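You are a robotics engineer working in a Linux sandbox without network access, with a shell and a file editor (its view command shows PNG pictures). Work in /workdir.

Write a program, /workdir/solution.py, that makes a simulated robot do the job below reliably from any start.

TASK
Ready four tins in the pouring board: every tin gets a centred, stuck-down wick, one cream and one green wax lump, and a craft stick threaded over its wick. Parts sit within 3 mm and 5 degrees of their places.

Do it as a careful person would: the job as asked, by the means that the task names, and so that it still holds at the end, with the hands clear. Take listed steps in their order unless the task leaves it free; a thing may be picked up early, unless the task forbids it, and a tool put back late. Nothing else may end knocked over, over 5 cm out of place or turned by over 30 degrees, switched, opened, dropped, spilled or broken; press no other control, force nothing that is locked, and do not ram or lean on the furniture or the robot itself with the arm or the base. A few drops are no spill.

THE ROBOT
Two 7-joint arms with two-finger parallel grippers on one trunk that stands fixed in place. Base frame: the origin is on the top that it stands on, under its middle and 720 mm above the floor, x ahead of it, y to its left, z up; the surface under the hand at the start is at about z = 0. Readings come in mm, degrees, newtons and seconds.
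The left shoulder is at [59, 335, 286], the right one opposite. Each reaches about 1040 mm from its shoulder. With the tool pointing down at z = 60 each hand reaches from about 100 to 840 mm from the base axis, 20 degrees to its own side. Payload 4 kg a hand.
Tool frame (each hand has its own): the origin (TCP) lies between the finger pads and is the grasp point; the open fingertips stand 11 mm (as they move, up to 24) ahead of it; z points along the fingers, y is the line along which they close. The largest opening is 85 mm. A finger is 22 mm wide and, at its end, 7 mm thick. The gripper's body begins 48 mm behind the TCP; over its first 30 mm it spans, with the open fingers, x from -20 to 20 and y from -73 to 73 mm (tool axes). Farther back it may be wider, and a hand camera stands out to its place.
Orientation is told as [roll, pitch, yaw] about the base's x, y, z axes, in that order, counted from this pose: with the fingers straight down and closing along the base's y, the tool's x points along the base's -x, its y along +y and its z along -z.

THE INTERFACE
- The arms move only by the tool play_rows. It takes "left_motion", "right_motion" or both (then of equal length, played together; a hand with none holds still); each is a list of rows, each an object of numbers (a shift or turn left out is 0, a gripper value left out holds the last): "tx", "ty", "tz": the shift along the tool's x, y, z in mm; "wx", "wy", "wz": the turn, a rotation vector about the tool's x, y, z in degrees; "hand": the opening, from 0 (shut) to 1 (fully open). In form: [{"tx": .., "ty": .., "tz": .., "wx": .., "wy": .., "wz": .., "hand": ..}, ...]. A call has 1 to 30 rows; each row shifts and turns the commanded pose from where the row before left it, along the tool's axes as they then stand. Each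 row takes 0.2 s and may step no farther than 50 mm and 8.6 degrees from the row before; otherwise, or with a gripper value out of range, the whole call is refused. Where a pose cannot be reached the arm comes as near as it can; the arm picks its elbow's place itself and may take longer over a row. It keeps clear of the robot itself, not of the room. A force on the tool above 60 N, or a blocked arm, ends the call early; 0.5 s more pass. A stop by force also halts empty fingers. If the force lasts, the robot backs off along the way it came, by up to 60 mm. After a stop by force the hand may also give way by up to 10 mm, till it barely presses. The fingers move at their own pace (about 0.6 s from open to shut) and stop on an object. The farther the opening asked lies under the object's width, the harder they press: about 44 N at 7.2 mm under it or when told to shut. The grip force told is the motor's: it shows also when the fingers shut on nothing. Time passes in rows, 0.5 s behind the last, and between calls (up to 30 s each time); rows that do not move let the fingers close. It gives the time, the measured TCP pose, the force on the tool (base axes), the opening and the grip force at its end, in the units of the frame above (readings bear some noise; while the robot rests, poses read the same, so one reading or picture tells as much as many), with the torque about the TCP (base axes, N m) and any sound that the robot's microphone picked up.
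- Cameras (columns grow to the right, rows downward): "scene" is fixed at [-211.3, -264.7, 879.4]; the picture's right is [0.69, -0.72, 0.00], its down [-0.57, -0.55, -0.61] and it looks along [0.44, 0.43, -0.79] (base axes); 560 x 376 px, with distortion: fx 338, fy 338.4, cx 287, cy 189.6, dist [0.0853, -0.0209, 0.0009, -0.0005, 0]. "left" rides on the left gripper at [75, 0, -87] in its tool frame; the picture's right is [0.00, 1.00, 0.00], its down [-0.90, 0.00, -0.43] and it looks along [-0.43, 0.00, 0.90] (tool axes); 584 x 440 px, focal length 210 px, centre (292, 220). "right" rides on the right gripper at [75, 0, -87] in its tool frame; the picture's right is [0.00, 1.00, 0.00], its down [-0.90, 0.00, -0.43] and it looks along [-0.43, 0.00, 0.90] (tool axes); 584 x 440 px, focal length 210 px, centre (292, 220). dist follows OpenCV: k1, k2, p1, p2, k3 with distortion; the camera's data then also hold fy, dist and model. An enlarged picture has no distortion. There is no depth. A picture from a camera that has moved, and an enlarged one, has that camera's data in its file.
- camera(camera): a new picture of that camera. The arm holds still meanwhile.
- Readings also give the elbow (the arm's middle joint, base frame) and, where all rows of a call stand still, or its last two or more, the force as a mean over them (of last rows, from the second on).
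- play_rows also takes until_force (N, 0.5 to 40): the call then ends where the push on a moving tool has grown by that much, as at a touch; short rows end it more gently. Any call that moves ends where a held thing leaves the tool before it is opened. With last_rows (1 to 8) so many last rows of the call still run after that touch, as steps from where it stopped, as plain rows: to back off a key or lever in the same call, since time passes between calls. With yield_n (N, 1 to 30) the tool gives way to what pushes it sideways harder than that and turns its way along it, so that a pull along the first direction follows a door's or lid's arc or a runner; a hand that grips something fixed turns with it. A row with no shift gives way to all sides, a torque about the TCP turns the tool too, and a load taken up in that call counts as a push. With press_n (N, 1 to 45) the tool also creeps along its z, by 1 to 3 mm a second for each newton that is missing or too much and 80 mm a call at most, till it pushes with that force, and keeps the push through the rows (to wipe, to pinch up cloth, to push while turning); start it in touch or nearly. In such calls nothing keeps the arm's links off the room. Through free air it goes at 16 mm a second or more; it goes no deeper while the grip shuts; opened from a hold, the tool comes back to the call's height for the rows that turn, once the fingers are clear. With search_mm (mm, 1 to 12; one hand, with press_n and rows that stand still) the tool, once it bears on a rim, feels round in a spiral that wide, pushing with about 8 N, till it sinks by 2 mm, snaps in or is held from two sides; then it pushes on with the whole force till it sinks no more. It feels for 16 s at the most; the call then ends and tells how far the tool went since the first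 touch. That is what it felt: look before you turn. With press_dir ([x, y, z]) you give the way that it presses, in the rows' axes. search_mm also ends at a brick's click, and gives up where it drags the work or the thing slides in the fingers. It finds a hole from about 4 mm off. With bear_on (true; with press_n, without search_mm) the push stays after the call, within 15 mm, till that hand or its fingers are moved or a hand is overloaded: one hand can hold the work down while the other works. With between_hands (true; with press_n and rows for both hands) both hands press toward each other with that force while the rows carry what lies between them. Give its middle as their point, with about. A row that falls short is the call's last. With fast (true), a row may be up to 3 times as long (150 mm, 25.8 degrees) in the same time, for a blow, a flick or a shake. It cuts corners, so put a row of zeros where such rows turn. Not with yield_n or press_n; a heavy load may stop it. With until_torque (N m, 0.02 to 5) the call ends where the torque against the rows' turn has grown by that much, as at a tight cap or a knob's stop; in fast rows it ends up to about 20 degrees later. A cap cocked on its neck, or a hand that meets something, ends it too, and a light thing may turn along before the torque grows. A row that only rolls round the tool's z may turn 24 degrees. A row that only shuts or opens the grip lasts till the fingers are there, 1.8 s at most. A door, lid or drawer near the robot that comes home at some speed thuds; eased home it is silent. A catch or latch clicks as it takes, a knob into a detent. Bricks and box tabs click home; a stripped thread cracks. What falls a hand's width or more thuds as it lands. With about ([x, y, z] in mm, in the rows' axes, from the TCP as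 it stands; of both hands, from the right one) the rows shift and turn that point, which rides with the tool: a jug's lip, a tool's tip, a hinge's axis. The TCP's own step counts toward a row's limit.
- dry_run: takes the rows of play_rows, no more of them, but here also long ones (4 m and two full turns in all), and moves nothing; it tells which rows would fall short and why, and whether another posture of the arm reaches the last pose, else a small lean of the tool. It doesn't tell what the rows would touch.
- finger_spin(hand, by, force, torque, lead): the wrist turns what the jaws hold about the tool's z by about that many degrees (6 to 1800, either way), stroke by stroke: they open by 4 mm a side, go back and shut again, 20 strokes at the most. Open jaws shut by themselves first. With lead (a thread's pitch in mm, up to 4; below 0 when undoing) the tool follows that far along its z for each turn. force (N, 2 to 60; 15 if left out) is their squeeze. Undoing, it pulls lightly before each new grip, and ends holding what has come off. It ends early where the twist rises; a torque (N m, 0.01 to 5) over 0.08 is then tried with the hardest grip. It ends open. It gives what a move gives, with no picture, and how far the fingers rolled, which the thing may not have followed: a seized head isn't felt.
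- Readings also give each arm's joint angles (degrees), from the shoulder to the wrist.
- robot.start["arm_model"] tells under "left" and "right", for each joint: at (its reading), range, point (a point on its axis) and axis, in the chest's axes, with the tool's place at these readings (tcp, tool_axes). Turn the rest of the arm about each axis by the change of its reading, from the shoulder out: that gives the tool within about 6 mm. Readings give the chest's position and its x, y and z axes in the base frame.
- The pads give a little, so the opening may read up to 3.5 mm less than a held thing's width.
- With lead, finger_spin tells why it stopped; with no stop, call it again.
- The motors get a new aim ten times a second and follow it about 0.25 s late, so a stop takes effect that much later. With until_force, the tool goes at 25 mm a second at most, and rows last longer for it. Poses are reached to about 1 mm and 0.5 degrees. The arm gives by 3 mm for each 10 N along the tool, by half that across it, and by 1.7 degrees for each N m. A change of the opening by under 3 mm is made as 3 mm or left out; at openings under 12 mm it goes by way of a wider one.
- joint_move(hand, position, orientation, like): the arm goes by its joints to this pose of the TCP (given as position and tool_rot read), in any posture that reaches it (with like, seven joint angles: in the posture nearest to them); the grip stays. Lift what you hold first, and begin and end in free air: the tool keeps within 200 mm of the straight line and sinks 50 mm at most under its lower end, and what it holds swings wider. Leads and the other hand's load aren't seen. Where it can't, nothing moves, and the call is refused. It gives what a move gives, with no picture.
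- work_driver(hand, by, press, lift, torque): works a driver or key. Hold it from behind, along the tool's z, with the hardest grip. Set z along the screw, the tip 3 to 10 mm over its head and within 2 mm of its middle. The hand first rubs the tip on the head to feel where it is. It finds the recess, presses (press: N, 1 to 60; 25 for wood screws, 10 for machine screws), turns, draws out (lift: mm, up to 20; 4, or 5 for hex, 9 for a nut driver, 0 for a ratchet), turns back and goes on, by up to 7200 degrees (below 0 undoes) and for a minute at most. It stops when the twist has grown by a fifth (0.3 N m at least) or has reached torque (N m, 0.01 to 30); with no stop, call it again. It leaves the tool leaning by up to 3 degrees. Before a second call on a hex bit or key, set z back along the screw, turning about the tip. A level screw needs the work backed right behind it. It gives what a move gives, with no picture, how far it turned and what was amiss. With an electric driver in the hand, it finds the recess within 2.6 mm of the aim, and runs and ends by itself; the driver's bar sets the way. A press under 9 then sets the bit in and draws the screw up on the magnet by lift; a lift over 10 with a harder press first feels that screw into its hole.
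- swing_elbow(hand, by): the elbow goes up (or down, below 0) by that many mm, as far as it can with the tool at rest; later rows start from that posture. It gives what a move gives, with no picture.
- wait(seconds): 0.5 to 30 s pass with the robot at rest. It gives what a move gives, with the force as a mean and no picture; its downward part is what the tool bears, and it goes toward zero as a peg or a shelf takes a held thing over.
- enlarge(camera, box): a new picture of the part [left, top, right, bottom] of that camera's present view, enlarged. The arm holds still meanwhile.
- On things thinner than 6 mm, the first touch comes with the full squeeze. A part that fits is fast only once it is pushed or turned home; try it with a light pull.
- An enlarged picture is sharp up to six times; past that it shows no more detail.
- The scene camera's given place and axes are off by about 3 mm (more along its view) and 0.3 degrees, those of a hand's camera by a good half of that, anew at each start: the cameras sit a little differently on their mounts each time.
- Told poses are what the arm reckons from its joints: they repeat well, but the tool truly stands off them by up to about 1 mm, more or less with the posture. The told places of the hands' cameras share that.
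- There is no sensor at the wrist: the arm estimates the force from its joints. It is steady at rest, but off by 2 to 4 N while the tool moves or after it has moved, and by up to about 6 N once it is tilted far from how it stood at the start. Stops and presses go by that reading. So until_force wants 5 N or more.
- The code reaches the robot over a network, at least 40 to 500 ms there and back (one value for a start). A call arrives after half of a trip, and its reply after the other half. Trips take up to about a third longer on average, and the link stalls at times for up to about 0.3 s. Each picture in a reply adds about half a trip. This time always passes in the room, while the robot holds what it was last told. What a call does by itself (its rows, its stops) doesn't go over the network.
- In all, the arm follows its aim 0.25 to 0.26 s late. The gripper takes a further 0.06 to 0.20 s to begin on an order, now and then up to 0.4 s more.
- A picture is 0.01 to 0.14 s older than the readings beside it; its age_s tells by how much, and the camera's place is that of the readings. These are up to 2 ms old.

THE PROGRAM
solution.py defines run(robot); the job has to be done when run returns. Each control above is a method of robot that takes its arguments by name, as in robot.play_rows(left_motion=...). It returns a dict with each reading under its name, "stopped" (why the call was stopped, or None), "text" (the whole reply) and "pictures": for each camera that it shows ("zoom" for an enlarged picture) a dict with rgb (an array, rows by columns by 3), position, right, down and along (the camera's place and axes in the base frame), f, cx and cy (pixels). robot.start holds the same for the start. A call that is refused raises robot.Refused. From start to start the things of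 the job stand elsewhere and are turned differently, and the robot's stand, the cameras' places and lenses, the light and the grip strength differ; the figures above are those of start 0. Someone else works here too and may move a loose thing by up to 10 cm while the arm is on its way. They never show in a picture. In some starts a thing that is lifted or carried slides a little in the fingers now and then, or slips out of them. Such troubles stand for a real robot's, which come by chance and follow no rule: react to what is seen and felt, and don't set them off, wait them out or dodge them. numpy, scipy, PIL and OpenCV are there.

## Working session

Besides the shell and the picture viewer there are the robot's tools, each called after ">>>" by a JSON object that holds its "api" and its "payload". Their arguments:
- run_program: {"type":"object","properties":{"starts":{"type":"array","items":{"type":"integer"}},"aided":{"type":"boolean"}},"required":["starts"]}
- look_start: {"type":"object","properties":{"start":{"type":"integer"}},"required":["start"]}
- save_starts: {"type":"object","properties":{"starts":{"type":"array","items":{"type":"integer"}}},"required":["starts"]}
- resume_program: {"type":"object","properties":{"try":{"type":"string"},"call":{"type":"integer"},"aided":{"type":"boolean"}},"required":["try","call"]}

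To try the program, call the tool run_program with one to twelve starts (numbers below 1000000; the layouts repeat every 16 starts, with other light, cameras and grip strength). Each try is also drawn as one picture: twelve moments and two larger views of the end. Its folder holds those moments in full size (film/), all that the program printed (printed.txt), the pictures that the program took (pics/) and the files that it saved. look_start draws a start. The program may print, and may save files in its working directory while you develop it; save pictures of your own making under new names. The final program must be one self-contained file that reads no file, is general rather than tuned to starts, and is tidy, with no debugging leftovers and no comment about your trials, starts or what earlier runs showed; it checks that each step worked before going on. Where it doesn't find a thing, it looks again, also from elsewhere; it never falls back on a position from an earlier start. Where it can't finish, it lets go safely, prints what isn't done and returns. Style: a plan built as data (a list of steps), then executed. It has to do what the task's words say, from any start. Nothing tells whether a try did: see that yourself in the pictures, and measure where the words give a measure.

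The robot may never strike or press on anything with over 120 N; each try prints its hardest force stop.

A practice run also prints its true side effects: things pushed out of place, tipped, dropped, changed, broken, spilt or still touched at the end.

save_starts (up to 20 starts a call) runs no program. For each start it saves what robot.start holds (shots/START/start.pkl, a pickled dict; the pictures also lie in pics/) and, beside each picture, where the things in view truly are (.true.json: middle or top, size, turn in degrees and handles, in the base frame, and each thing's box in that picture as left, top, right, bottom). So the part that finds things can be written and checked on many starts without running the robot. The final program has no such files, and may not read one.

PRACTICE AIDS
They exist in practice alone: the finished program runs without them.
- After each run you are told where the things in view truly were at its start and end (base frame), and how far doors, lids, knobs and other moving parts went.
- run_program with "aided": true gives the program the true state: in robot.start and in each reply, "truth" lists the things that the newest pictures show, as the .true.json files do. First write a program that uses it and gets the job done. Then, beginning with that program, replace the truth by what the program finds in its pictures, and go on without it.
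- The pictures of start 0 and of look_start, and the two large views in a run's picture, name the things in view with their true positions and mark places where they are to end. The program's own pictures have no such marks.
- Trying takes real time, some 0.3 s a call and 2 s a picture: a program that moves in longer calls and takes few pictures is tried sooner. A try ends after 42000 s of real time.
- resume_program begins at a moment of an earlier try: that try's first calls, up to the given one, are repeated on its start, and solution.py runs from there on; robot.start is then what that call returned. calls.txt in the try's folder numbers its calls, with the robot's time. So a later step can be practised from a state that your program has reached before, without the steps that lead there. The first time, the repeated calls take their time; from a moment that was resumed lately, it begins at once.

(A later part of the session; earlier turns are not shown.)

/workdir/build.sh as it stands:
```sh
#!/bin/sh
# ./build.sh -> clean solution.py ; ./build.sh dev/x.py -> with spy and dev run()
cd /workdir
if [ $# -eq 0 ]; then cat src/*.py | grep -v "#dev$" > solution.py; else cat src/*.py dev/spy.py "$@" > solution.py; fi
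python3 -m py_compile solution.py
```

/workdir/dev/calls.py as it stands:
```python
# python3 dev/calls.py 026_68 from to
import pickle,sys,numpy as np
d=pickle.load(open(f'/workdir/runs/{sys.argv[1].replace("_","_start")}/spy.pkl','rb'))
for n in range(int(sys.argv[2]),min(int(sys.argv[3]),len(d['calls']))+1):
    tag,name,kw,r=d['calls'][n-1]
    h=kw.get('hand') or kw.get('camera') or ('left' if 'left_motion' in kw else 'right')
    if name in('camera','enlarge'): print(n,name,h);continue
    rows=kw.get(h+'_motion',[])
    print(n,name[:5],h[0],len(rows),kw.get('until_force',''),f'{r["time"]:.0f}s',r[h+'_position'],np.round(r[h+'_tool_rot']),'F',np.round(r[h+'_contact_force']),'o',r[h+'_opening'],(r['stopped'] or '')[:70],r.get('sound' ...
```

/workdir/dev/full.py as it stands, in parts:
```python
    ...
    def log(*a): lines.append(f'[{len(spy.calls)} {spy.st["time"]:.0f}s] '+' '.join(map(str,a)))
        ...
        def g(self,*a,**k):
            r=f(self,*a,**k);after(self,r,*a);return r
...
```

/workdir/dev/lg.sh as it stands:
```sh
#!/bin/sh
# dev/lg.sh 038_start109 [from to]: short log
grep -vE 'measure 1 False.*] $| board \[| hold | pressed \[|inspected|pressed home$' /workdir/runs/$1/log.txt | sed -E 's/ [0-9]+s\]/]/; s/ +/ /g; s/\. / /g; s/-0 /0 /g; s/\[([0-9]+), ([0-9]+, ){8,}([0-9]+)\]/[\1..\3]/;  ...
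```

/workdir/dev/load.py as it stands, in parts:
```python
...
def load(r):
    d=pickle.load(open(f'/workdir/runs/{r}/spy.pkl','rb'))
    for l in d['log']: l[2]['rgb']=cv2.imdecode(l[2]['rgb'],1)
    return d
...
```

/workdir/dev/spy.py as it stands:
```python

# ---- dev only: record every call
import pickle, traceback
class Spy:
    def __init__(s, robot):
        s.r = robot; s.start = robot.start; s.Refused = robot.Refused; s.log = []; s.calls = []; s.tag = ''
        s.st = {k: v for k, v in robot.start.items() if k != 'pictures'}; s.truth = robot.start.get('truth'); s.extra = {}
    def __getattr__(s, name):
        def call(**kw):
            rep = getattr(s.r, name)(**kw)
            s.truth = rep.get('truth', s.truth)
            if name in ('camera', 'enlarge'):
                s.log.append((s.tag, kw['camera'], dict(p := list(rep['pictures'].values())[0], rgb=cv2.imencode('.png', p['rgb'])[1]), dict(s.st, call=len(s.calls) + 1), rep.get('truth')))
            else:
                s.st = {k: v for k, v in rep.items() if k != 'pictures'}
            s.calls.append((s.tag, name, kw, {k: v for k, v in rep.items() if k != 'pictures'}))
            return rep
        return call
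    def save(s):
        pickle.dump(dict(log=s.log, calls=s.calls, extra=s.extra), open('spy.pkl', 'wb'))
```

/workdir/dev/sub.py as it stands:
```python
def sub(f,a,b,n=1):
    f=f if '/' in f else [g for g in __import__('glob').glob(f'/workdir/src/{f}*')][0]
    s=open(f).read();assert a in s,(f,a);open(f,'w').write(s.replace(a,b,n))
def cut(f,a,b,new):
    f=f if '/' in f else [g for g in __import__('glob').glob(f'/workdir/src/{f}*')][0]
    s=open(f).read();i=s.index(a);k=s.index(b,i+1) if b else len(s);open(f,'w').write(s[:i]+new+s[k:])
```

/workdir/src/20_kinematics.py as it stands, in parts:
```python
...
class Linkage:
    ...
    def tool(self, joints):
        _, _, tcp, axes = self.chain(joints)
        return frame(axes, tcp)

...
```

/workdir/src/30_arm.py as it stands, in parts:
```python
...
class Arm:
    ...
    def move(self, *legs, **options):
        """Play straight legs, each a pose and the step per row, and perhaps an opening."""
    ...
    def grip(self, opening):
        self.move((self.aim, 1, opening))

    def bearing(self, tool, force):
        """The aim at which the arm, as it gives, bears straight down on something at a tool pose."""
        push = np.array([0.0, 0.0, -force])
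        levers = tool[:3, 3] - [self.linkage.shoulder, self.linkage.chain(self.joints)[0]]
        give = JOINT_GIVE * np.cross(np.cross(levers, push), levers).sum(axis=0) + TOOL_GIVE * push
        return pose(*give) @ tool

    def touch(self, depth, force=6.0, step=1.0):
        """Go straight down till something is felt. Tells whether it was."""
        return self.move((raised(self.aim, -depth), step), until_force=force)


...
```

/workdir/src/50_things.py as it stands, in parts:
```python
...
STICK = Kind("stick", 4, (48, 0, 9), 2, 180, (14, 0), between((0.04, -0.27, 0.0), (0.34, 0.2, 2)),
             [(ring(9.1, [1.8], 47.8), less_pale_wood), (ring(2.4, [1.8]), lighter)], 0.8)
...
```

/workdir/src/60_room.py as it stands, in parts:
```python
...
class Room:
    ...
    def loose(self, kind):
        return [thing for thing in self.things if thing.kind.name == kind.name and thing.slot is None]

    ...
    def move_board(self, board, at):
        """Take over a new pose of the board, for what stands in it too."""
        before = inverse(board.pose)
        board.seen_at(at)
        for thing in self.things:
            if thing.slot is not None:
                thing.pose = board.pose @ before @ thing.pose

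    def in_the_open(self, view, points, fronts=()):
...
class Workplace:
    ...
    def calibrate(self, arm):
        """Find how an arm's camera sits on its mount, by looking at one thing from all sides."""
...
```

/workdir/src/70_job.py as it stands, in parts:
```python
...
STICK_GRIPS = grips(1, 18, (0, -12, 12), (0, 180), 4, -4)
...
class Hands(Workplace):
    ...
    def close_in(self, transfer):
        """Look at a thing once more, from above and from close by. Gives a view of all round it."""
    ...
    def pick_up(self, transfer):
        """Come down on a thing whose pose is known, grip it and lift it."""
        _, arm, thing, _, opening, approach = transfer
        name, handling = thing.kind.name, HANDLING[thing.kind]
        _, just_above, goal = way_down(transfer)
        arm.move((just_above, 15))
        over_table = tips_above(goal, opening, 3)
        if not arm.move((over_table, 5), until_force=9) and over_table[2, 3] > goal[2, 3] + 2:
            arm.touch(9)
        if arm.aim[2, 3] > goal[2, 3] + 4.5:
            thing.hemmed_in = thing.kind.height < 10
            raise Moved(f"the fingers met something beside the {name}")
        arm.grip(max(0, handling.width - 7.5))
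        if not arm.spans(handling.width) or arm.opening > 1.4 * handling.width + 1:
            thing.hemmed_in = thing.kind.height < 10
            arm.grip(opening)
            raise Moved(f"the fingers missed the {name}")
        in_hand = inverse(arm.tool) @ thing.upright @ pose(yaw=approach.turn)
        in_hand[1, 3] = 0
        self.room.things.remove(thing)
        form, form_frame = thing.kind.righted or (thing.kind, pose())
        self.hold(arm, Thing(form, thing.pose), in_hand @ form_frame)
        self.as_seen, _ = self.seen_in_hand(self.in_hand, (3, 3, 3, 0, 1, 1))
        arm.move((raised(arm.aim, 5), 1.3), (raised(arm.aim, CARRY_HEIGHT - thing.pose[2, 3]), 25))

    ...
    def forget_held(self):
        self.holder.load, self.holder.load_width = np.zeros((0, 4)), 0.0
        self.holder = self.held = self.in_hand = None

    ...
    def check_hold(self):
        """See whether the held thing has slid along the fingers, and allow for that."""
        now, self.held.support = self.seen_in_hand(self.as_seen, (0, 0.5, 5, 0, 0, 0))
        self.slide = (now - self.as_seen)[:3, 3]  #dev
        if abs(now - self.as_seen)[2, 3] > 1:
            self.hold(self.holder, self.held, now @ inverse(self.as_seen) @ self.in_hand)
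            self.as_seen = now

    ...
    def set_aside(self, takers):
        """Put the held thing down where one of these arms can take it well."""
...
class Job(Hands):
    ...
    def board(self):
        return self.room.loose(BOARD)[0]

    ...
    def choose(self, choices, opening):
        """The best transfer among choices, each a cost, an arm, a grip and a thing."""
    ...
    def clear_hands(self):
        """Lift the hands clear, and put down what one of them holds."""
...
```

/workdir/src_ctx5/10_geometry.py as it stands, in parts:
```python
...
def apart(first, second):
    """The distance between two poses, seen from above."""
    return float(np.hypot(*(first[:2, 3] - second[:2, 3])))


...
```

```bash
cd /workdir && python3 - <<'E'
exec(open('dev/sub.py').read())
sub('60','''        for thing in self.things:
            if thing.slot is not None:
                thing.pose = board.pose @ before @ thing.pose
''','''        placed = [thing for thing in self.things if thing.slot is not None]
        for thing in placed:
            thing.pose = board.pose @ before @ thing.pose
        self.things = [thing for thing in self.things if thing in (board, *placed)
                       or all(apart(thing.pose, other.pose) > 25 for other in placed)]
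''')
sub('60','''"""Take over a new pose of the board, for what stands in it too."""''','''"""Take over a new pose of the board and of what stands in it, which is then no loose thing."""''')
E
python3 dev/calls.py 040_104 1112 1182 | cut -c1-220; dev/lg.sh 040_start104 1100 1217 | cut -c1-180 | tail -50
```

```text
1112 camera right
1113 enlarge right
1114 joint r 0  3161s [354.7, -208.2, 117.6] [  0.   0. 164.] F [-0.  1. -2.] o 28.8  
1115 play_ r 4  3163s [354.5, -207.8, 47.6] [  0.   0. 164.] F [-1. -0. -2.] o 28.8  
1116 enlarge right
1117 play_ r 1  3164s [354.6, -207.8, 47.7] [  0.   0. 164.] F [-1. -0. -2.] o 28.8  
1118 play_ r 3 9 3166s [354.2, -208.0, 37.8] [  0.   0. 164.] F [-1.  0. -1.] o 28.8  
1119 play_ r 1  3172s [354.9, -207.7, 39.7] [  0.   0. 164.] F [-0.  1.  4.] o 10.8  
1120 play_ r 1  3173s [354.9, -207.8, 40.0] [  0.   0. 164.] F [-0.  0. -2.] o 28.8  
1121 play_ r 9  3176s [354.8, -208.1, 135.8] [  0.   0. 164.] F [-1.  0. -1.] o 28.8  
1122 play_ r 1  3177s [354.5, -208.1, 135.4] [  0.   0. 164.] F [-1.  0. -1.] o 28.8  
1123 joint r 0  3178s [310.7, -123.9, 131.2] [  0.   0. 172.] F [-1. -0. -2.] o 28.8  
1124 camera right
1125 enlarge right
1126 joint r 0  3183s [381.7, -135.0, 115.6] [  0.  -0. 172.] F [-1. -0. -2.] o 28.8  
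1127 play_ r 4  3184s [382.0, -134.3, 47.5] [  0.   0. 174.] F [-1.  0. -1.] o 28.8  
1128 enlarge right
1129 play_ r 8  3188s [383.0, -134.3, 134.9] [ -0.   0. 174.] F [-1.  0. -1.] o 28.8  
1130 play_ r 1  3189s [382.5, -134.4, 134.7] [  0.   0. 174.] F [-1.  0. -2.] o 28.8  
1131 joint r 0  3190s [312.6, -127.3, 132.1] [ -0.   0. 174.] F [ 1. -1. -1.] o 28.8  
1132 camera right
1133 enlarge right
1134 enlarge right
1135 joint r 0  3195s [384.2, -134.5, 117.5] [  0.  -0. 174.] F [-1. -0. -1.] o 28.8  
1136 play_ r 4  3196s [382.2, -134.0, 47.1] [  0.   0. 174.] F [-1.  1. -1.] o 28.8  
1137 enlarge right
1138 play_ r 1  3198s [384.0, -134.3, 46.1] [  0.   0. 174.] F [-1.  1. -1.] o 28.8  
1139 play_ r 3 9 3200s [383.8, -134.0, 37.7] [  0.   0. 174.] F [-1.  0.  2.] o 28.8  
1140 play_ r 1  3201s [384.2, -134.2, 38.0] [  0.   0. 174.] F [-0.  0.  4.] o 18.1  
1141 enlarge right
1142 play_ r 8  3204s [383.6, -134.6, 118.2] [  0.   0. 174.] F [-0. -0. -2.] o 18.1  
1143 joint r 0  3206s [420.2, -0.4, 119.8] [   0.    0. -165.] F [-1.  0. -2.] o 18.1  
1144 play_ r 4  3208s [420.9, -0.4, 40.5] [   0.    0. -165.] F [-1. -0. -1.] o 18.1  
1145 play_ r 13 6.0 3210s [421.1, -0.5, 26.8] [   0.    0. -165.] F [-1.  0. -2.] o 10.8 stopped in row 8 (right hand): the held thing left the tool; the comma 
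1146 play_ r 10  3213s [420.4, -0.4, 135.1] [   0.    0. -165.] F [-1.  1. -2.] o 10.8  
1147 play_ r 1  3214s [420.4, -0.6, 134.7] [   0.    0. -165.] F [-1.  1. -2.] o 28.8  
1148 joint r 0  3216s [325.4, -101.5, 131.1] [ -0.  -0. 180.] F [-0. -0. -2.] o 28.8  
1149 camera right
1150 enlarge right
1151 joint r 0  3220s [396.5, -101.5, 116.2] [ -0.  -0. 180.] F [-2. -0. -1.] o 28.8  
1152 play_ r 5  3222s [396.5, -96.2, 33.2] [  0.  -0. 178.] F [-1.  1. -1.] o 28.8  
1153 enlarge right
1154 play_ r 1  3224s [396.5, -96.1, 33.9] [  0.  -0. 178.] F [-1.  1. -1.] o 28.8  
1155 play_ r 2 9 3225s [396.9, -95.8, 29.5] [  0.   0. 178.] F [-2.  0.  4.] o 28.8  
1156 play_ r 9 6.0 3226s [396.7, -95.6, 29.6] [  0.  -0. 178.] F [-1.  0. -1.] o 28.8 stopped in row 4 (right hand): the force on the tool changed by as muc 
1157 play_ r 9  3229s [396.5, -97.2, 135.0] [  0.   0. 178.] F [-1. -0. -1.] o 28.8  
1158 play_ r 1  3230s [396.4, -97.0, 134.3] [  0.  -0. 178.] F [-1. -0. -1.] o 28.8  
1159 joint r 0  3231s [352.5, -15.4, 131.7] [   0.   -0. -164.] F [-2. -0. -2.] o 28.8  
1160 camera right
1161 enlarge right
1162 joint r 0  3235s [420.6, 2.6, 116.2] [   0.   -0. -165.] F [-2.  1. -2.] o 28.8  
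1163 play_ r 5  3237s [420.4, 2.7, 32.8] [   0.   -0. -165.] F [-1.  0. -2.] o 28.8  
1164 enlarge right
1165 play_ r 1  3238s [420.7, 2.9, 33.6] [   0.   -0. -165.] F [-1.  0. -1.] o 28.8  
1166 play_ r 2 9 3239s [420.5, 2.6, 26.5] [   0.   -0. -165.] F [-2.  0. -1.] o 28.8  
1167 play_ r 9 6.0 3242s [420.6, 2.8, 23.8] [   0.   -0. -165.] F [-2.  1. -1.] o 28.8 stopped in row 8 (right hand): the force on the tool changed by as muc 
1168 play_ r 1  3243s [421.4, 3.2, 26.2] [  -0.    0. -165.] F [-1.  1.  3.] o 10.4  
1169 play_ r 1  3244s [421.1, 2.9, 26.1] [   0.   -0. -165.] F [-1.  1. -2.] o 28.4  
1170 play_ r 10  3247s [420.4, 2.3, 135.4] [   0.   -0. -165.] F [-1.  0. -2.] o 28.8  
1171 play_ r 1  3248s [420.2, 2.2, 134.6] [   0.   -0. -165.] F [-1.  0. -2.] o 28.8  
1172 joint r 0  3252s [286.4, -308.9, 131.9] [   0.    0. -144.] F [-0.  0. -2.] o 28.8  
1173 camera right
1174 enlarge right
1175 joint r 0  3257s [343.3, -265.8, 118.2] [   0.   -0. -143.] F [-1.  1. -1.] o 28.8  
1176 play_ r 4  3259s [340.4, -261.9, 44.9] [  -0.    0. -138.] F [-2. -1. -1.] o 28.8  
1177 enlarge right
1178 play_ r 1  3260s [340.6, -261.9, 43.4] [   0.    0. -138.] F [-1.  0. -2.] o 28.4  
1179 play_ r 3 9 3262s [340.9, -262.0, 37.7] [   0.    0. -138.] F [-2. -0. -1.] o 28.4 stopped in row 3 (right hand): the force on the tool changed by as muc 
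1180 play_ r 9  3265s [341.0, -261.9, 135.2] [   0.    0. -138.] F [-2.  1. -2.] o 28.8  
1181 play_ r 1  3266s [341.0, -262.0, 134.9] [   0.    0. -138.] F [-2.  1. -1.] o 0.0  
1182 joint r 0  3269s [444.5, -67.9, 131.2] [  0.  -0. -75.] F [-1. -0. -2.] o 0.0  
[1100] !! the board is not where it was seen
[1100] FAILED tin 4, set in
[1100] 09 tin 1, wick
[1100] FAILED tin 1, wick
[1100] 10 tin 2, wick
[1100] FAILED tin 2, wick
[1100] 11 tin 3, wick
[1100] FAILED tin 3, wick
[1100] 12 tin 4, wick
[1100] FAILED tin 4, wick
[1100] 13 tin 1, stick
[1103] let go [184.6 119.6 18.2 -0.5 0.1 -15.2]
[1109] !! the stick does not lie as it was seen
[1116] measure 2 True 1 [10, 91] [ 396.9 -219.6 14 0 0 164.5] [93 94 12] 
[1120] !! the fingers missed the stick
[1128] measure 2 True 1 [14, 63] [ 387.7 -134.7 12.7 8.9 0.5 173.9] [92 91 19] 
[1128] !! the stick does not lie as it was seen
[1137] measure 2 True 1 [14, 60] [ 387.8 -134.9 12.7 8.8 0.6 173.9] [92 90 19] 
[1142] took right cost 161 grip 0 open 18.1 inhand [-0.3 0 -2.2 0.2 0.1 0.1]
[1145] !! it slipped out of the fingers
[1153] measure 2 True 1 [11, 81] [400.5 -96.3 0 0 0 178.1] [100 100 34] 
[1156] !! the fingers met something beside the stick
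[1164] measure 2 True 1 [13, 98] [424.3 3.7 0 0 0 15.6] [ 99 100 23] 
[1169] !! the fingers missed the stick
[1177] measure 2 True 1 [4, 57] [ 344.1 -259.1 9.8 -2.4 -10.9 41.6] [94 98 7] 
[1179] !! the fingers met something beside the stick
[1187] measure 2 True 1 [15, 106] [423.6 6.5 0 0 0 15.5] [ 97 100 64] 
[1190] !! the stick was drawn clear for a better grip
[1199] measure 2 True 1 [13, 99] [429.5 -16.5 0 0 0 14.2] [99 98 21] 
[1205] took right cost 226 grip 60 open 18.1 inhand [-0.2 0 -5.3 0.1 -0.2 0 ]
[1217] Traceback (most recent call last):
[1217] left [0.0, 0.0, 0.0, 0.0, 0.0, 0.0]
[1217] right [1.28, -2.49, -0.2, 0.13, -0.21, 0.16]
```

```bash
cd /workdir && python3 dev/calls.py 040_104 1182 1217 | cut -c1-160; cat dev/show.py; python3 - <<'E'
import pickle
d=pickle.load(open('runs/040_start104/spy.pkl','rb'))
for n in (1116,1128,1137,1153,1164,1177,1187,1199,1204):
    t=d['calls'][n-1][3].get('truth') or []
    print(n,[(x['centre'],x.get('size'),x.get('yaw'),{k:v for k,v in x.items() if k not in('name','centre','size','yaw','box','boxes')}) for x in t if 'stick' in x['name'] and 'wick' not in x['name']])
E
```

```text
1182 joint r 0  3269s [444.5, -67.9, 131.2] [  0.  -0. -75.] F [-1. -0. -2.] o 0.0  
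1183 camera right
1184 enlarge right
1185 joint r 0  3273s [423.9, 4.1, 121.2] [  0.  -0. -75.] F [-1. -0. -1.] o 0.0  
1186 play_ r 5  3274s [423.8, 6.6, 34.1] [  0.  -0. -75.] F [-1.  0. -1.] o 0.0  
1187 enlarge right
1188 play_ r 1  3276s [423.8, 6.6, 34.0] [  0.  -0. -75.] F [-1.  0. -2.] o 0.0  
1189 play_ r 14 6.0 3279s [423.7, 6.2, 25.9] [  0.  -0. -75.] F [-1.  0. -1.] o 0.0 stopped in row 12 (right hand): the force on the tool changed by as mu 
1190 play_ r 15  3283s [429.9, -25.5, 63.0] [  0.   0. -75.] F [-2. -0. -2.] o 0.0  
1191 play_ r 1  3284s [430.0, -25.4, 62.8] [  0.   0. -75.] F [-2. -0. -2.] o 8.0  
1192 play_ r 6  3286s [429.6, -25.4, 134.8] [  0.   0. -75.] F [-2.  1. -2.] o 8.0  
1193 play_ r 1  3287s [429.8, -25.2, 135.3] [  0.   0. -75.] F [-2.  1. -2.] o 28.8  
1194 joint r 0  3293s [358.1, -44.6, 131.6] [  -0.    0. -165.] F [-1. -0. -2.] o 28.8  
1195 camera right
1196 enlarge right
1197 joint r 0  3296s [422.6, -26.3, 115.8] [   0.   12. -165.] F [-2.  0. -2.] o 28.8  
1198 play_ r 5  3298s [421.1, -18.7, 35.5] [   0.   12. -166.] F [-1. -0. -1.] o 28.8  
1199 enlarge right
1200 play_ r 1  3300s [421.3, -18.8, 35.4] [   0.   12. -166.] F [-2. -0. -1.] o 28.8  
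1201 play_ r 2 9 3301s [421.4, -18.7, 28.8] [   0.   12. -166.] F [-1.  0. -2.] o 28.8  
1202 play_ r 9 6.0 3303s [421.7, -18.1, 25.3] [   0.   12. -166.] F [-2.  1. -0.] o 28.8 stopped in row 7 (right hand): the force on the tool changed by as muc 
1203 play_ r 1  3305s [421.8, -18.2, 26.0] [   0.   12. -166.] F [-2.  1.  2.] o 18.1  
1204 enlarge right
1205 play_ r 8  3308s [421.0, -18.5, 121.1] [   0.   12. -166.] F [-1. -0. -1.] o 18.1  
1206 joint r 0  3311s [195.4, 12.2, 131.6] [  0.  -0. 160.] F [-1.  0. -2.] o 18.1  
1207 enlarge right
1208 joint r 0  3314s [257.6, 84.8, 221.0] [  -0.    0. -170.] F [-1.  1. -1.] o 18.1  
1209 camera right
1210 joint r 0  3317s [195.5, 11.8, 131.6] [ -0.  -0. 160.] F [-2.  2. -2.] o 18.1  
1211 enlarge right
1212 joint r 0  3321s [266.0, 86.1, 321.3] [  -0.    0. -170.] F [-1.  0. -2.] o 18.1  
1213 camera right
1214 joint r 0  3324s [212.8, 24.7, 131.6] [  0.  -0. 160.] F [-2.  0. -0.] o 18.1  
1215 enlarge right
1216 joint r 0  3328s [277.9, -4.4, 115.9] [   0.   12. -141.] F [-2.  0. -0.] o 18.1  
1217 enlarge right
# python3 dev/show.py scale run:call,call ...   (picture taken at or just before that call)
exec(open('/workdir/dev/load.py').read())
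ims=[];sc=float(sys.argv[1])
for a in sys.argv[2:]:
    r,cs=a.split(':');d=pickle.load(open(glob.glob(f'/workdir/runs/{r.replace("_","_start")}/spy.pkl')[0],'rb'))
    for c in map(int,cs.split(',')):
        i=max(i for i,l in enumerate(d['log']) if l[3]['call']<=c);l=d['log'][i]
        im=cv2.resize(cv2.imdecode(l[2]['rgb'],1),None,fx=sc,fy=sc,interpolation=cv2.INTER_AREA)
        cv2.putText(im,f'{r} c{l[3]["call"]} i{i}',(4,14),0,.5,(255,0,0),1);ims.append(im)
save(ims,W=1800)
1116 [([400.0, -101.0, 1.0], [18.0, 114.0, 2.0], -90.0, {'tilt': 0, 'foot_top_z': [0.0, 2.0]}), ([387.0, -135.0, 13.0], [18.0, 114.0, 2.0], -96.0, {'tilt': 6, 'foot_top_z': [6.0, 21.0]}), ([347.0, -264.0, 12.0], [18.0, 114.0, 2.0], 125.0, {'tilt': 166, 'foot_top_z': [-1.0, 25.0]})]
1128 [([400.0, -101.0, 1.0], [18.0, 114.0, 2.0], -90.0, {'tilt': 0, 'foot_top_z': [0.0, 2.0]}), ([388.0, -135.0, 13.0], [18.0, 114.0, 2.0], -96.0, {'tilt': 6, 'foot_top_z': [6.0, 21.0]}), ([347.0, -263.0, 12.0], [18.0, 114.0, 2.0], 125.0, {'tilt': 167, 'foot_top_z': [-1.0, 25.0]})]
1137 [([400.0, -101.0, 1.0], [18.0, 114.0, 2.0], -90.0, {'tilt': 0, 'foot_top_z': [0.0, 2.0]}), ([388.0, -135.0, 13.0], [18.0, 114.0, 2.0], -96.0, {'tilt': 6, 'foot_top_z': [6.0, 21.0]}), ([347.0, -263.0, 12.0], [18.0, 114.0, 2.0], 125.0, {'tilt': 167, 'foot_top_z': [-1.0, 25.0]})]
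1153 [([400.0, -96.0, 1.0], [18.0, 114.0, 2.0], -92.0, {'tilt': 0, 'foot_top_z': [0.0, 2.0]}), ([424.0, 4.0, 1.0], [18.0, 114.0, 2.0], -74.0, {'tilt': 0, 'foot_top_z': [0.0, 2.0]}), ([344.0, -259.0, 11.0], [18.0, 114.0, 2.0], 131.0, {'tilt': 167, 'foot_top_z': [-1.0, 23.0]})]
1164 [([400.0, -96.0, 1.0], [18.0, 114.0, 2.0], -92.0, {'tilt': 0, 'foot_top_z': [0.0, 2.0]}), ([424.0, 4.0, 1.0], [18.0, 114.0, 2.0], -74.0, {'tilt': 0, 'foot_top_z': [0.0, 2.0]}), ([344.0, -259.0, 11.0], [18.0, 114.0, 2.0], 131.0, {'tilt': 167, 'foot_top_z': [-1.0, 23.0]})]
1177 [([400.0, -96.0, 1.0], [18.0, 114.0, 2.0], -92.0, {'tilt': 0, 'foot_top_z': [0.0, 2.0]}), ([423.0, 7.0, 1.0], [18.0, 114.0, 2.0], -75.0, {'tilt': 0, 'foot_top_z': [0.0, 2.0]}), ([344.0, -259.0, 11.0], [18.0, 114.0, 2.0], 131.0, {'tilt': 167, 'foot_top_z': [-1.0, 23.0]})]
1187 [([400.0, -96.0, 1.0], [18.0, 114.0, 2.0], -92.0, {'tilt': 0, 'foot_top_z': [0.0, 2.0]}), ([423.0, 7.0, 1.0], [18.0, 114.0, 2.0], -75.0, {'tilt': 0, 'foot_top_z': [0.0, 2.0]}), ([344.0, -259.0, 11.0], [18.0, 114.0, 2.0], 131.0, {'tilt': 167, 'foot_top_z': [-1.0, 23.0]})]
1199 [([400.0, -96.0, 1.0], [18.0, 114.0, 2.0], -92.0, {'tilt': 0, 'foot_top_z': [0.0, 2.0]}), ([429.0, -16.0, 1.0], [18.0, 114.0, 2.0], -76.0, {'tilt': 0, 'foot_top_z': [0.0, 2.0]}), ([344.0, -259.0, 11.0], [18.0, 114.0, 2.0], 131.0, {'tilt': 167, 'foot_top_z': [-1.0, 23.0]})]
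1204 [([400.0, -96.0, 1.0], [18.0, 114.0, 2.0], -92.0, {'tilt': 0, 'foot_top_z': [0.0, 2.0]}), ([429.0, -16.0, 1.0], [18.0, 114.0, 2.0], -76.0, {'tilt': 0, 'foot_top_z': [0.0, 2.0]}), ([344.0, -259.0, 11.0], [18.0, 114.0, 2.0], 131.0, {'tilt': 167, 'foot_top_z': [-1.0, 23.0]})]
```

```bash
cd /workdir && python3 dev/show.py 1 040_104:1113,1116,1150,1153,1161,1164,1174,1177,1204
```

```text
(no output)
```

View /workdir/pics/m.png

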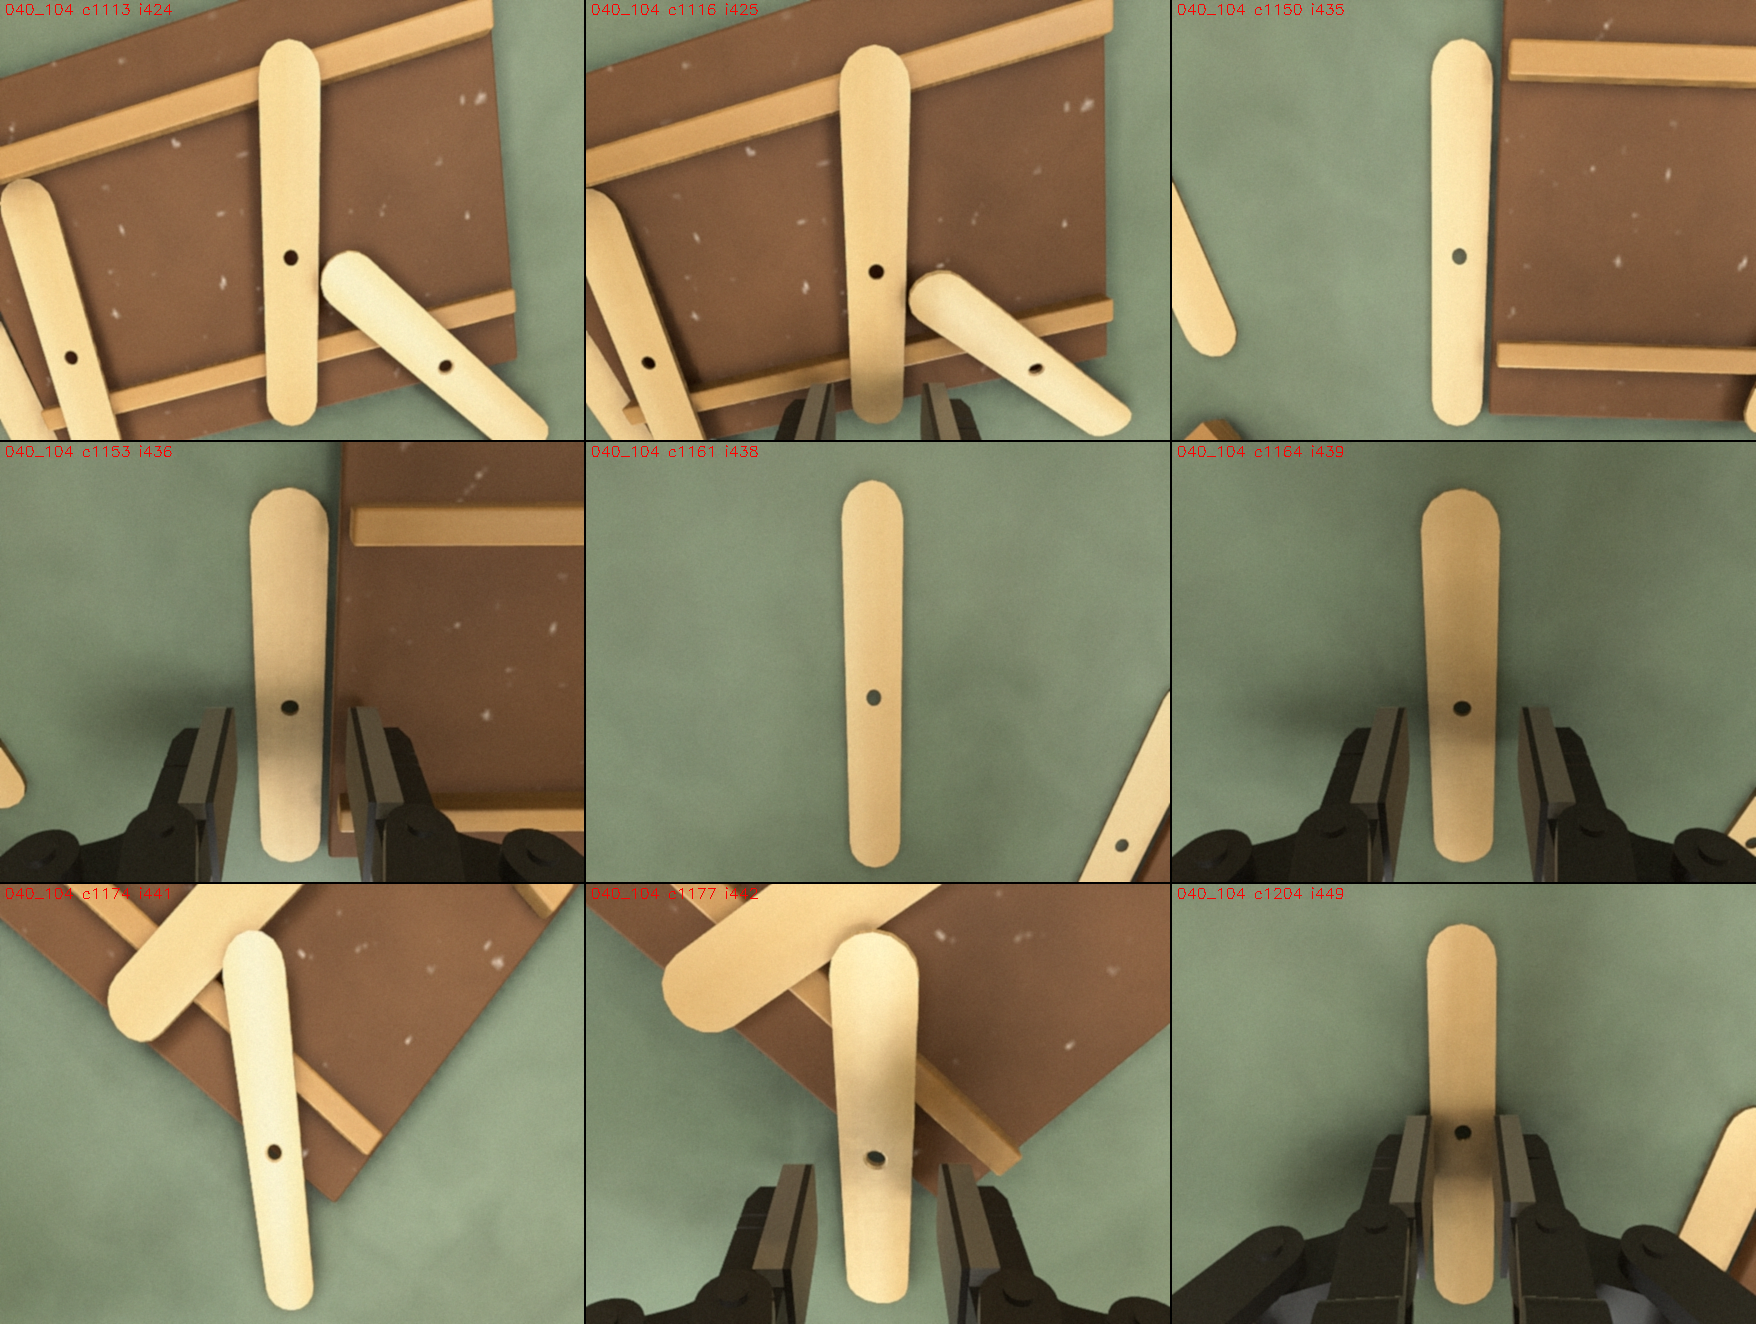

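```bash
cd /workdir && python3 - <<'E'
exec(open('dev/sub.py').read())
sub('70','''        if not arm.move((over_table, 5), until_force=9) and over_table[2, 3] > goal[2, 3] + 2:
            arm.touch(9)
''','''        landed = (arm.move((over_table, 5), until_force=9)
                  or over_table[2, 3] > goal[2, 3] + 2 and arm.touch(9))
''')
sub('70','''        arm.grip(max(0, handling.width - 7.5))
''','''        if landed:
            arm.move((arm.bearing(arm.aim, BEAR), 2))
        arm.grip(max(0, handling.width - 7.5))
''')
E
cat > dev/flat.py <<'E'
LAST=1;BEAR=8
def after(job,spy,log):
    global BEAR
    def take(things,gs):
        tr=job.choose([(g.cost+100*a.resting,a,g,t) for a in job.arms for t in things for g in gs],29)
        job.calibrate(tr.arm);job.close_in(tr);job.pick_up(tr)
    take(job.room.loose(STICK),STICK_GRIPS);job.set_aside([job.holder]);t=job.room.things[-1]
    for BEAR,gi in itertools.product((0,5,10,16),(0,1,2)):
        log('== bear',BEAR,'grip',gi)
        try:
            t.hemmed_in=False;take([t],[STICK_GRIPS[gi]]);job.check_hold()
            log([(x['centre'],x['tilt']) for x in spy.truth if 'craft' in x['name'] and x['centre'][2]>40],job.holder.tool[2,3])
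            job.set_aside([job.holder]);t=job.room.things[-1]
        except Trouble as e:
            log('fail',e)
            if isinstance(e,Dropped) and job.holder: job.forget_held();job.room.things.append(t)
            job.clear_hands()
E
./build.sh dev/full.py dev/flat.py
```

```text
(no output)
```

>>> {"api": "run_program", "payload": {"starts": [0,3], "aided": true}}

```text
start 0: the program ran to its end; ended at 448 s after 296 calls; force stops 0; side effects: none; picture: runs/041_start0/film.png
truly, at the start (base frame, mm): pouring board middle [521.0, 112.0, 9.0], turned -15.0 degrees; sticky-footed wick middle [101.0, -23.0, 37.0], turned 15.0 degrees; soy wax lump middle [375.0, 516.0, 15.0], turned -88.0 degrees; green wax lump middle [336.0, 650.0, 9.0], turned 132.0 degrees; drilled craft stick middle [431.0, -57.0, 15.0], turned -60.0 degrees; small gold tin middle [166.0, 244.0, 20.0], turned 22.0 degrees; sticky-footed wick middle [113.0, -68.0, 37.0], turned 15.0 degrees; soy wax lump middle [434.0, 355.0, 9.0], turned -87.0 degrees; drilled craft stick middle [455.0, -99.0, 15.0], turned -60.0 degrees; small gold tin middle [287.0, 152.0, 20.0], turned -23.0 degrees; sticky-footed wick middle [125.0, -112.0, 37.0], turned 15.0 degrees; soy wax lump middle [479.0, 350.0, 9.0], turned -80.0 degrees; drilled craft stick middle [479.0, -140.0, 15.0], turned -60.0 degrees; small gold tin middle [328.0, 254.0, 20.0], turned -51.0 degrees; sticky-footed wick middle [136.0, -157.0, 37.0], turned 15.0 degrees; soy wax lump middle [377.0, 387.0, 9.0], turned -105.0 degrees
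truly, at the end (base frame, mm): pouring board middle [521.0, 112.0, 9.0], turned -15.0 degrees; small gold tin middle [133.0, 421.0, 20.0], turned -128.0 degrees; sticky-footed wick middle [101.0, -23.0, 37.0], turned 15.0 degrees; soy wax lump middle [375.0, 516.0, 15.0], turned -88.0 degrees; green wax lump middle [336.0, 650.0, 9.0], turned 132.0 degrees; drilled craft stick middle [368.0, -1.0, 1.0], turned -91.0 degrees; small gold tin middle [166.0, 244.0, 20.0], turned 22.0 degrees; sticky-footed wick middle [113.0, -68.0, 37.0], turned 15.0 degrees; soy wax lump middle [434.0, 355.0, 9.0], turned -87.0 degrees; green wax lump middle [167.0, 588.0, 9.0], turned 108.0 degrees; drilled craft stick middle [455.0, -99.0, 15.0], turned -60.0 degrees; small gold tin middle [287.0, 152.0, 20.0], turned -23.0 degrees; sticky-footed wick middle [125.0, -112.0, 37.0], turned 15.0 degrees; soy wax lump middle [479.0, 350.0, 9.0], turned -80.0 degrees; green wax lump middle [126.0, 499.0, 9.0], turned -131.0 degrees; drilled craft stick middle [479.0, -140.0, 15.0], turned -60.0 degrees

start 3: the program ran to its end; ended at 500 s after 280 calls; force stops 0; side effects: none; picture: runs/041_start3/film.png
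truly, at the start (base frame, mm): pouring board middle [254.0, 109.0, 9.0], turned 174.0 degrees; small gold tin middle [30.0, 541.0, 20.0], turned -79.0 degrees; sticky-footed wick middle [139.0, 0.0, 37.0], turned 14.0 degrees; soy wax lump middle [466.0, 509.0, 9.0], turned 116.0 degrees; green wax lump middle [434.0, 345.0, 9.0], turned -66.0 degrees; drilled craft stick middle [372.0, -20.0, 15.0], turned -115.0 degrees; small gold tin middle [371.0, 277.0, 20.0], turned -82.0 degrees; sticky-footed wick middle [151.0, -45.0, 37.0], turned 14.0 degrees; soy wax lump middle [211.0, 571.0, 15.0], turned -31.0 degrees; green wax lump middle [286.0, 296.0, 9.0], turned -4.0 degrees; drilled craft stick middle [352.0, -63.0, 15.0], turned -115.0 degrees; small gold tin middle [376.0, 419.0, 20.0], turned -18.0 degrees; sticky-footed wick middle [162.0, -89.0, 37.0], turned 14.0 degrees; soy wax lump middle [474.0, 277.0, 9.0], turned -70.0 degrees; drilled craft stick middle [332.0, -107.0, 15.0], turned -115.0 degrees; small gold tin middle [400.0, 712.0, 20.0], turned -26.0 degrees
truly, at the end (base frame, mm): pouring board middle [254.0, 109.0, 9.0], turned 174.0 degrees; small gold tin middle [30.0, 541.0, 20.0], turned -79.0 degrees; sticky-footed wick middle [139.0, 0.0, 37.0], turned 14.0 degrees; soy wax lump middle [466.0, 509.0, 9.0], turned 116.0 degrees; green wax lump middle [434.0, 345.0, 9.0], turned -66.0 degrees; drilled craft stick middle [480.0, -1.0, 1.0], turned -105.0 degrees; small gold tin middle [371.0, 277.0, 20.0], turned -82.0 degrees; sticky-footed wick middle [151.0, -45.0, 37.0], turned 14.0 degrees; soy wax lump middle [211.0, 571.0, 15.0], turned -31.0 degrees; green wax lump middle [286.0, 296.0, 9.0], turned -4.0 degrees; drilled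 craft stick middle [352.0, -63.0, 15.0], turned -115.0 degrees; small gold tin middle [376.0, 419.0, 20.0], turned -18.0 degrees; sticky-footed wick middle [162.0, -89.0, 37.0], turned 14.0 degrees; soy wax lump middle [474.0, 277.0, 9.0], turned -70.0 degrees; green wax lump middle [159.0, 646.0, 9.0], turned -149.0 degrees; drilled craft stick middle [332.0, -107.0, 15.0], turned -115.0 degrees
```

```bash
cd /workdir && for s in 0 3; do grep -v "measure\|let go" runs/041_start$s/log.txt | cut -c1-170 | tail -60; done
```

```text
[0 0s] 00 survey
[50 103s]   found [1, 4, 4, 4, 4, 4, 0, 0, 0, 0, 0]
[74 149s]   took right cost 170 grip 0 open 18.0 inhand [-0.3 -0.   0.   0.1  0.1 -0.1]
[79 158s] == bear 0 grip 0
[92 173s] fail the fingers missed the stick
[93 176s] == bear 0 grip 1
[107 192s]   took right cost 242 grip 60 open 18.0 inhand [-0.4 -0.  -5.2 -0.1  0.1 -0. ]
[108 192s]   hold [-0.   0.  -0.4] 0.77
[108 192s] [([366.0, 1.0, 96.0], 0)] 120.5
[113 204s] == bear 0 grip 2
[127 221s]   took right cost 229 grip 84 open 18.0 inhand [-0.1 -0.  -5.4  0.   0.1  0. ]
[128 221s]   hold [-0.   0.  -0.3] 0.66
[128 221s] [([369.0, -2.0, 96.0], 0)] 121.1
[133 230s] == bear 5 grip 0
[146 246s] fail the fingers missed the stick
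[147 248s] == bear 5 grip 1
[161 265s]   took right cost 206 grip 60 open 18.0 inhand [ 0.  -0.  -5.2 -0.  -0.  -0. ]
[162 265s]   hold [0.  0.  0.1] 0.82
[162 265s] [([368.0, 3.0, 93.0], 0)] 117.7
[167 274s] == bear 5 grip 2
[181 291s]   took right cost 229 grip 84 open 18.0 inhand [-0.4 -0.  -5.4  0.3  0.1  0.2]
[182 291s]   hold [-0.   0.  -0.1] 0.7
[182 291s] [([368.0, -2.0, 93.0], 0)] 117.8
[187 300s] == bear 10 grip 0
[200 320s] fail the fingers missed the stick
[201 323s] == bear 10 grip 1
[215 340s]   took right cost 208 grip 60 open 18.0 inhand [ 0.2 -0.  -5.3  0.   0.1  0.2]
[216 340s]   hold [-0.  -0.1  0.5] 0.83
[216 340s] [([367.0, -1.0, 90.0], 0)] 114.8
[221 349s] == bear 10 grip 2
[235 366s]   took right cost 229 grip 84 open 18.0 inhand [-0.4 -0.  -5.1 -0.1  0.5 -0. ]
[236 366s]   hold [ 0.  0. -0.] 0.73
[236 366s] [([366.0, -3.0, 90.0], 0)] 115.6
[241 375s] == bear 16 grip 0
[255 391s] fail it slipped out of the fingers
[256 394s] == bear 16 grip 1
[270 412s]   took right cost 204 grip 60 open 18.0 inhand [ 0.8 -0.  -5.5  0.   0.2  0.1]
[271 412s]   hold [-0.  -0.   0.2] 0.84
[271 412s] [([368.0, -3.0, 88.0], 0)] 112.7
[276 421s] == bear 16 grip 2
[290 439s]   took right cost 229 grip 84 open 18.0 inhand [-0.8 -0.  -5.1 -0.   0.3 -0.1]
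[291 439s]   hold [-0.  0. -0.] 0.76
[291 439s] [([366.0, -3.0, 88.0], 0)] 112.7
[296 448s] left [0.0, 0.0, 0.0, 0.0, 0.0, 0.0]
[296 448s] right [1.63, -0.67, -0.56, -0.11, -0.17, -0.1]
[0 0s] 00 survey
[41 96s]   found [1, 4, 4, 4, 4, 4, 0, 0, 0, 0, 0]
[65 150s]   took left cost 117 grip 0 open 18.0 inhand [ 0.3 -0.  -0.2 -0.  -0.   0.1]
[70 161s] == bear 0 grip 0
[83 180s] fail the fingers missed the stick
[84 182s] == bear 0 grip 1
[98 203s]   took left cost 238 grip 60 open 18.0 inhand [ 0.1 -0.  -5.5  0.  -0.1 -0.2]
[99 203s]   hold [ 0.  -0.  -0.2] 0.78
[99 203s] [([480.0, 1.0, 96.0], 0)] 120.6
[104 214s] == bear 0 grip 2
[118 235s]   took left cost 261 grip 84 open 18.0 inhand [-0.5 -0.  -5.6 -0.1  0.   0.1]
[119 235s]   hold [ 0.   0.  -0.1] 0.82
[119 235s] [([480.0, -1.0, 95.0], 0)] 120.5
[124 246s] == bear 5 grip 0
[137 266s] fail the fingers missed the stick
[138 269s] == bear 5 grip 1
[152 290s] fail it slipped out of the fingers
[153 292s] == bear 5 grip 2
[167 313s]   took left cost 261 grip 84 open 18.0 inhand [-0.4 -0.  -5.5  0.1  0.4  0.1]
[168 313s]   hold [ 0.  0. -0.] 0.82
[168 313s] [([478.0, -7.0, 93.0], 0)] 118.2
[173 324s] == bear 10 grip 0
[186 345s] fail the fingers missed the stick
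[187 348s] == bear 10 grip 1
[201 369s]   took left cost 237 grip 60 open 18.0 inhand [-0.  -0.  -5.4  0.1  0.2 -0.1]
[202 369s]   hold [-0.   0.  -0.3] 0.76
[202 369s] [([480.0, 2.0, 90.0], 0)] 115.2
[207 379s] == bear 10 grip 2
[221 401s]   took left cost 261 grip 84 open 18.0 inhand [-0.6 -0.  -5.6  0.   0.3  0.1]
[222 401s]   hold [-0.  0.  0.] 0.88
[222 401s] [([478.0, 1.0, 90.0], 0)] 114.8
[227 412s] == bear 16 grip 0
[239 431s] fail it slipped out of the fingers
[240 434s] == bear 16 grip 1
[254 456s]   took left cost 240 grip 60 open 18.0 inhand [ 0.2 -0.  -5.7  0.   0.5  0.2]
[255 456s]   hold [-0.   0.  -0.1] 0.76
[255 456s] [([477.0, 1.0, 86.0], 0)] 112.0
[260 467s] == bear 16 grip 2
[274 489s]   took left cost 261 grip 84 open 18.0 inhand [-0.6 -0.  -5.5  0.1  0.7 -0. ]
[275 489s]   hold [0.  0.  0.1] 0.86
[275 489s] [([477.0, 1.0, 86.0], 0)] 111.9
[280 500s] left [-0.33, -1.28, 2.14, 0.25, -0.01, -0.04]
[280 500s] right [0.0, 0.0, 0.0, 0.0, 0.0, 0.0]
```

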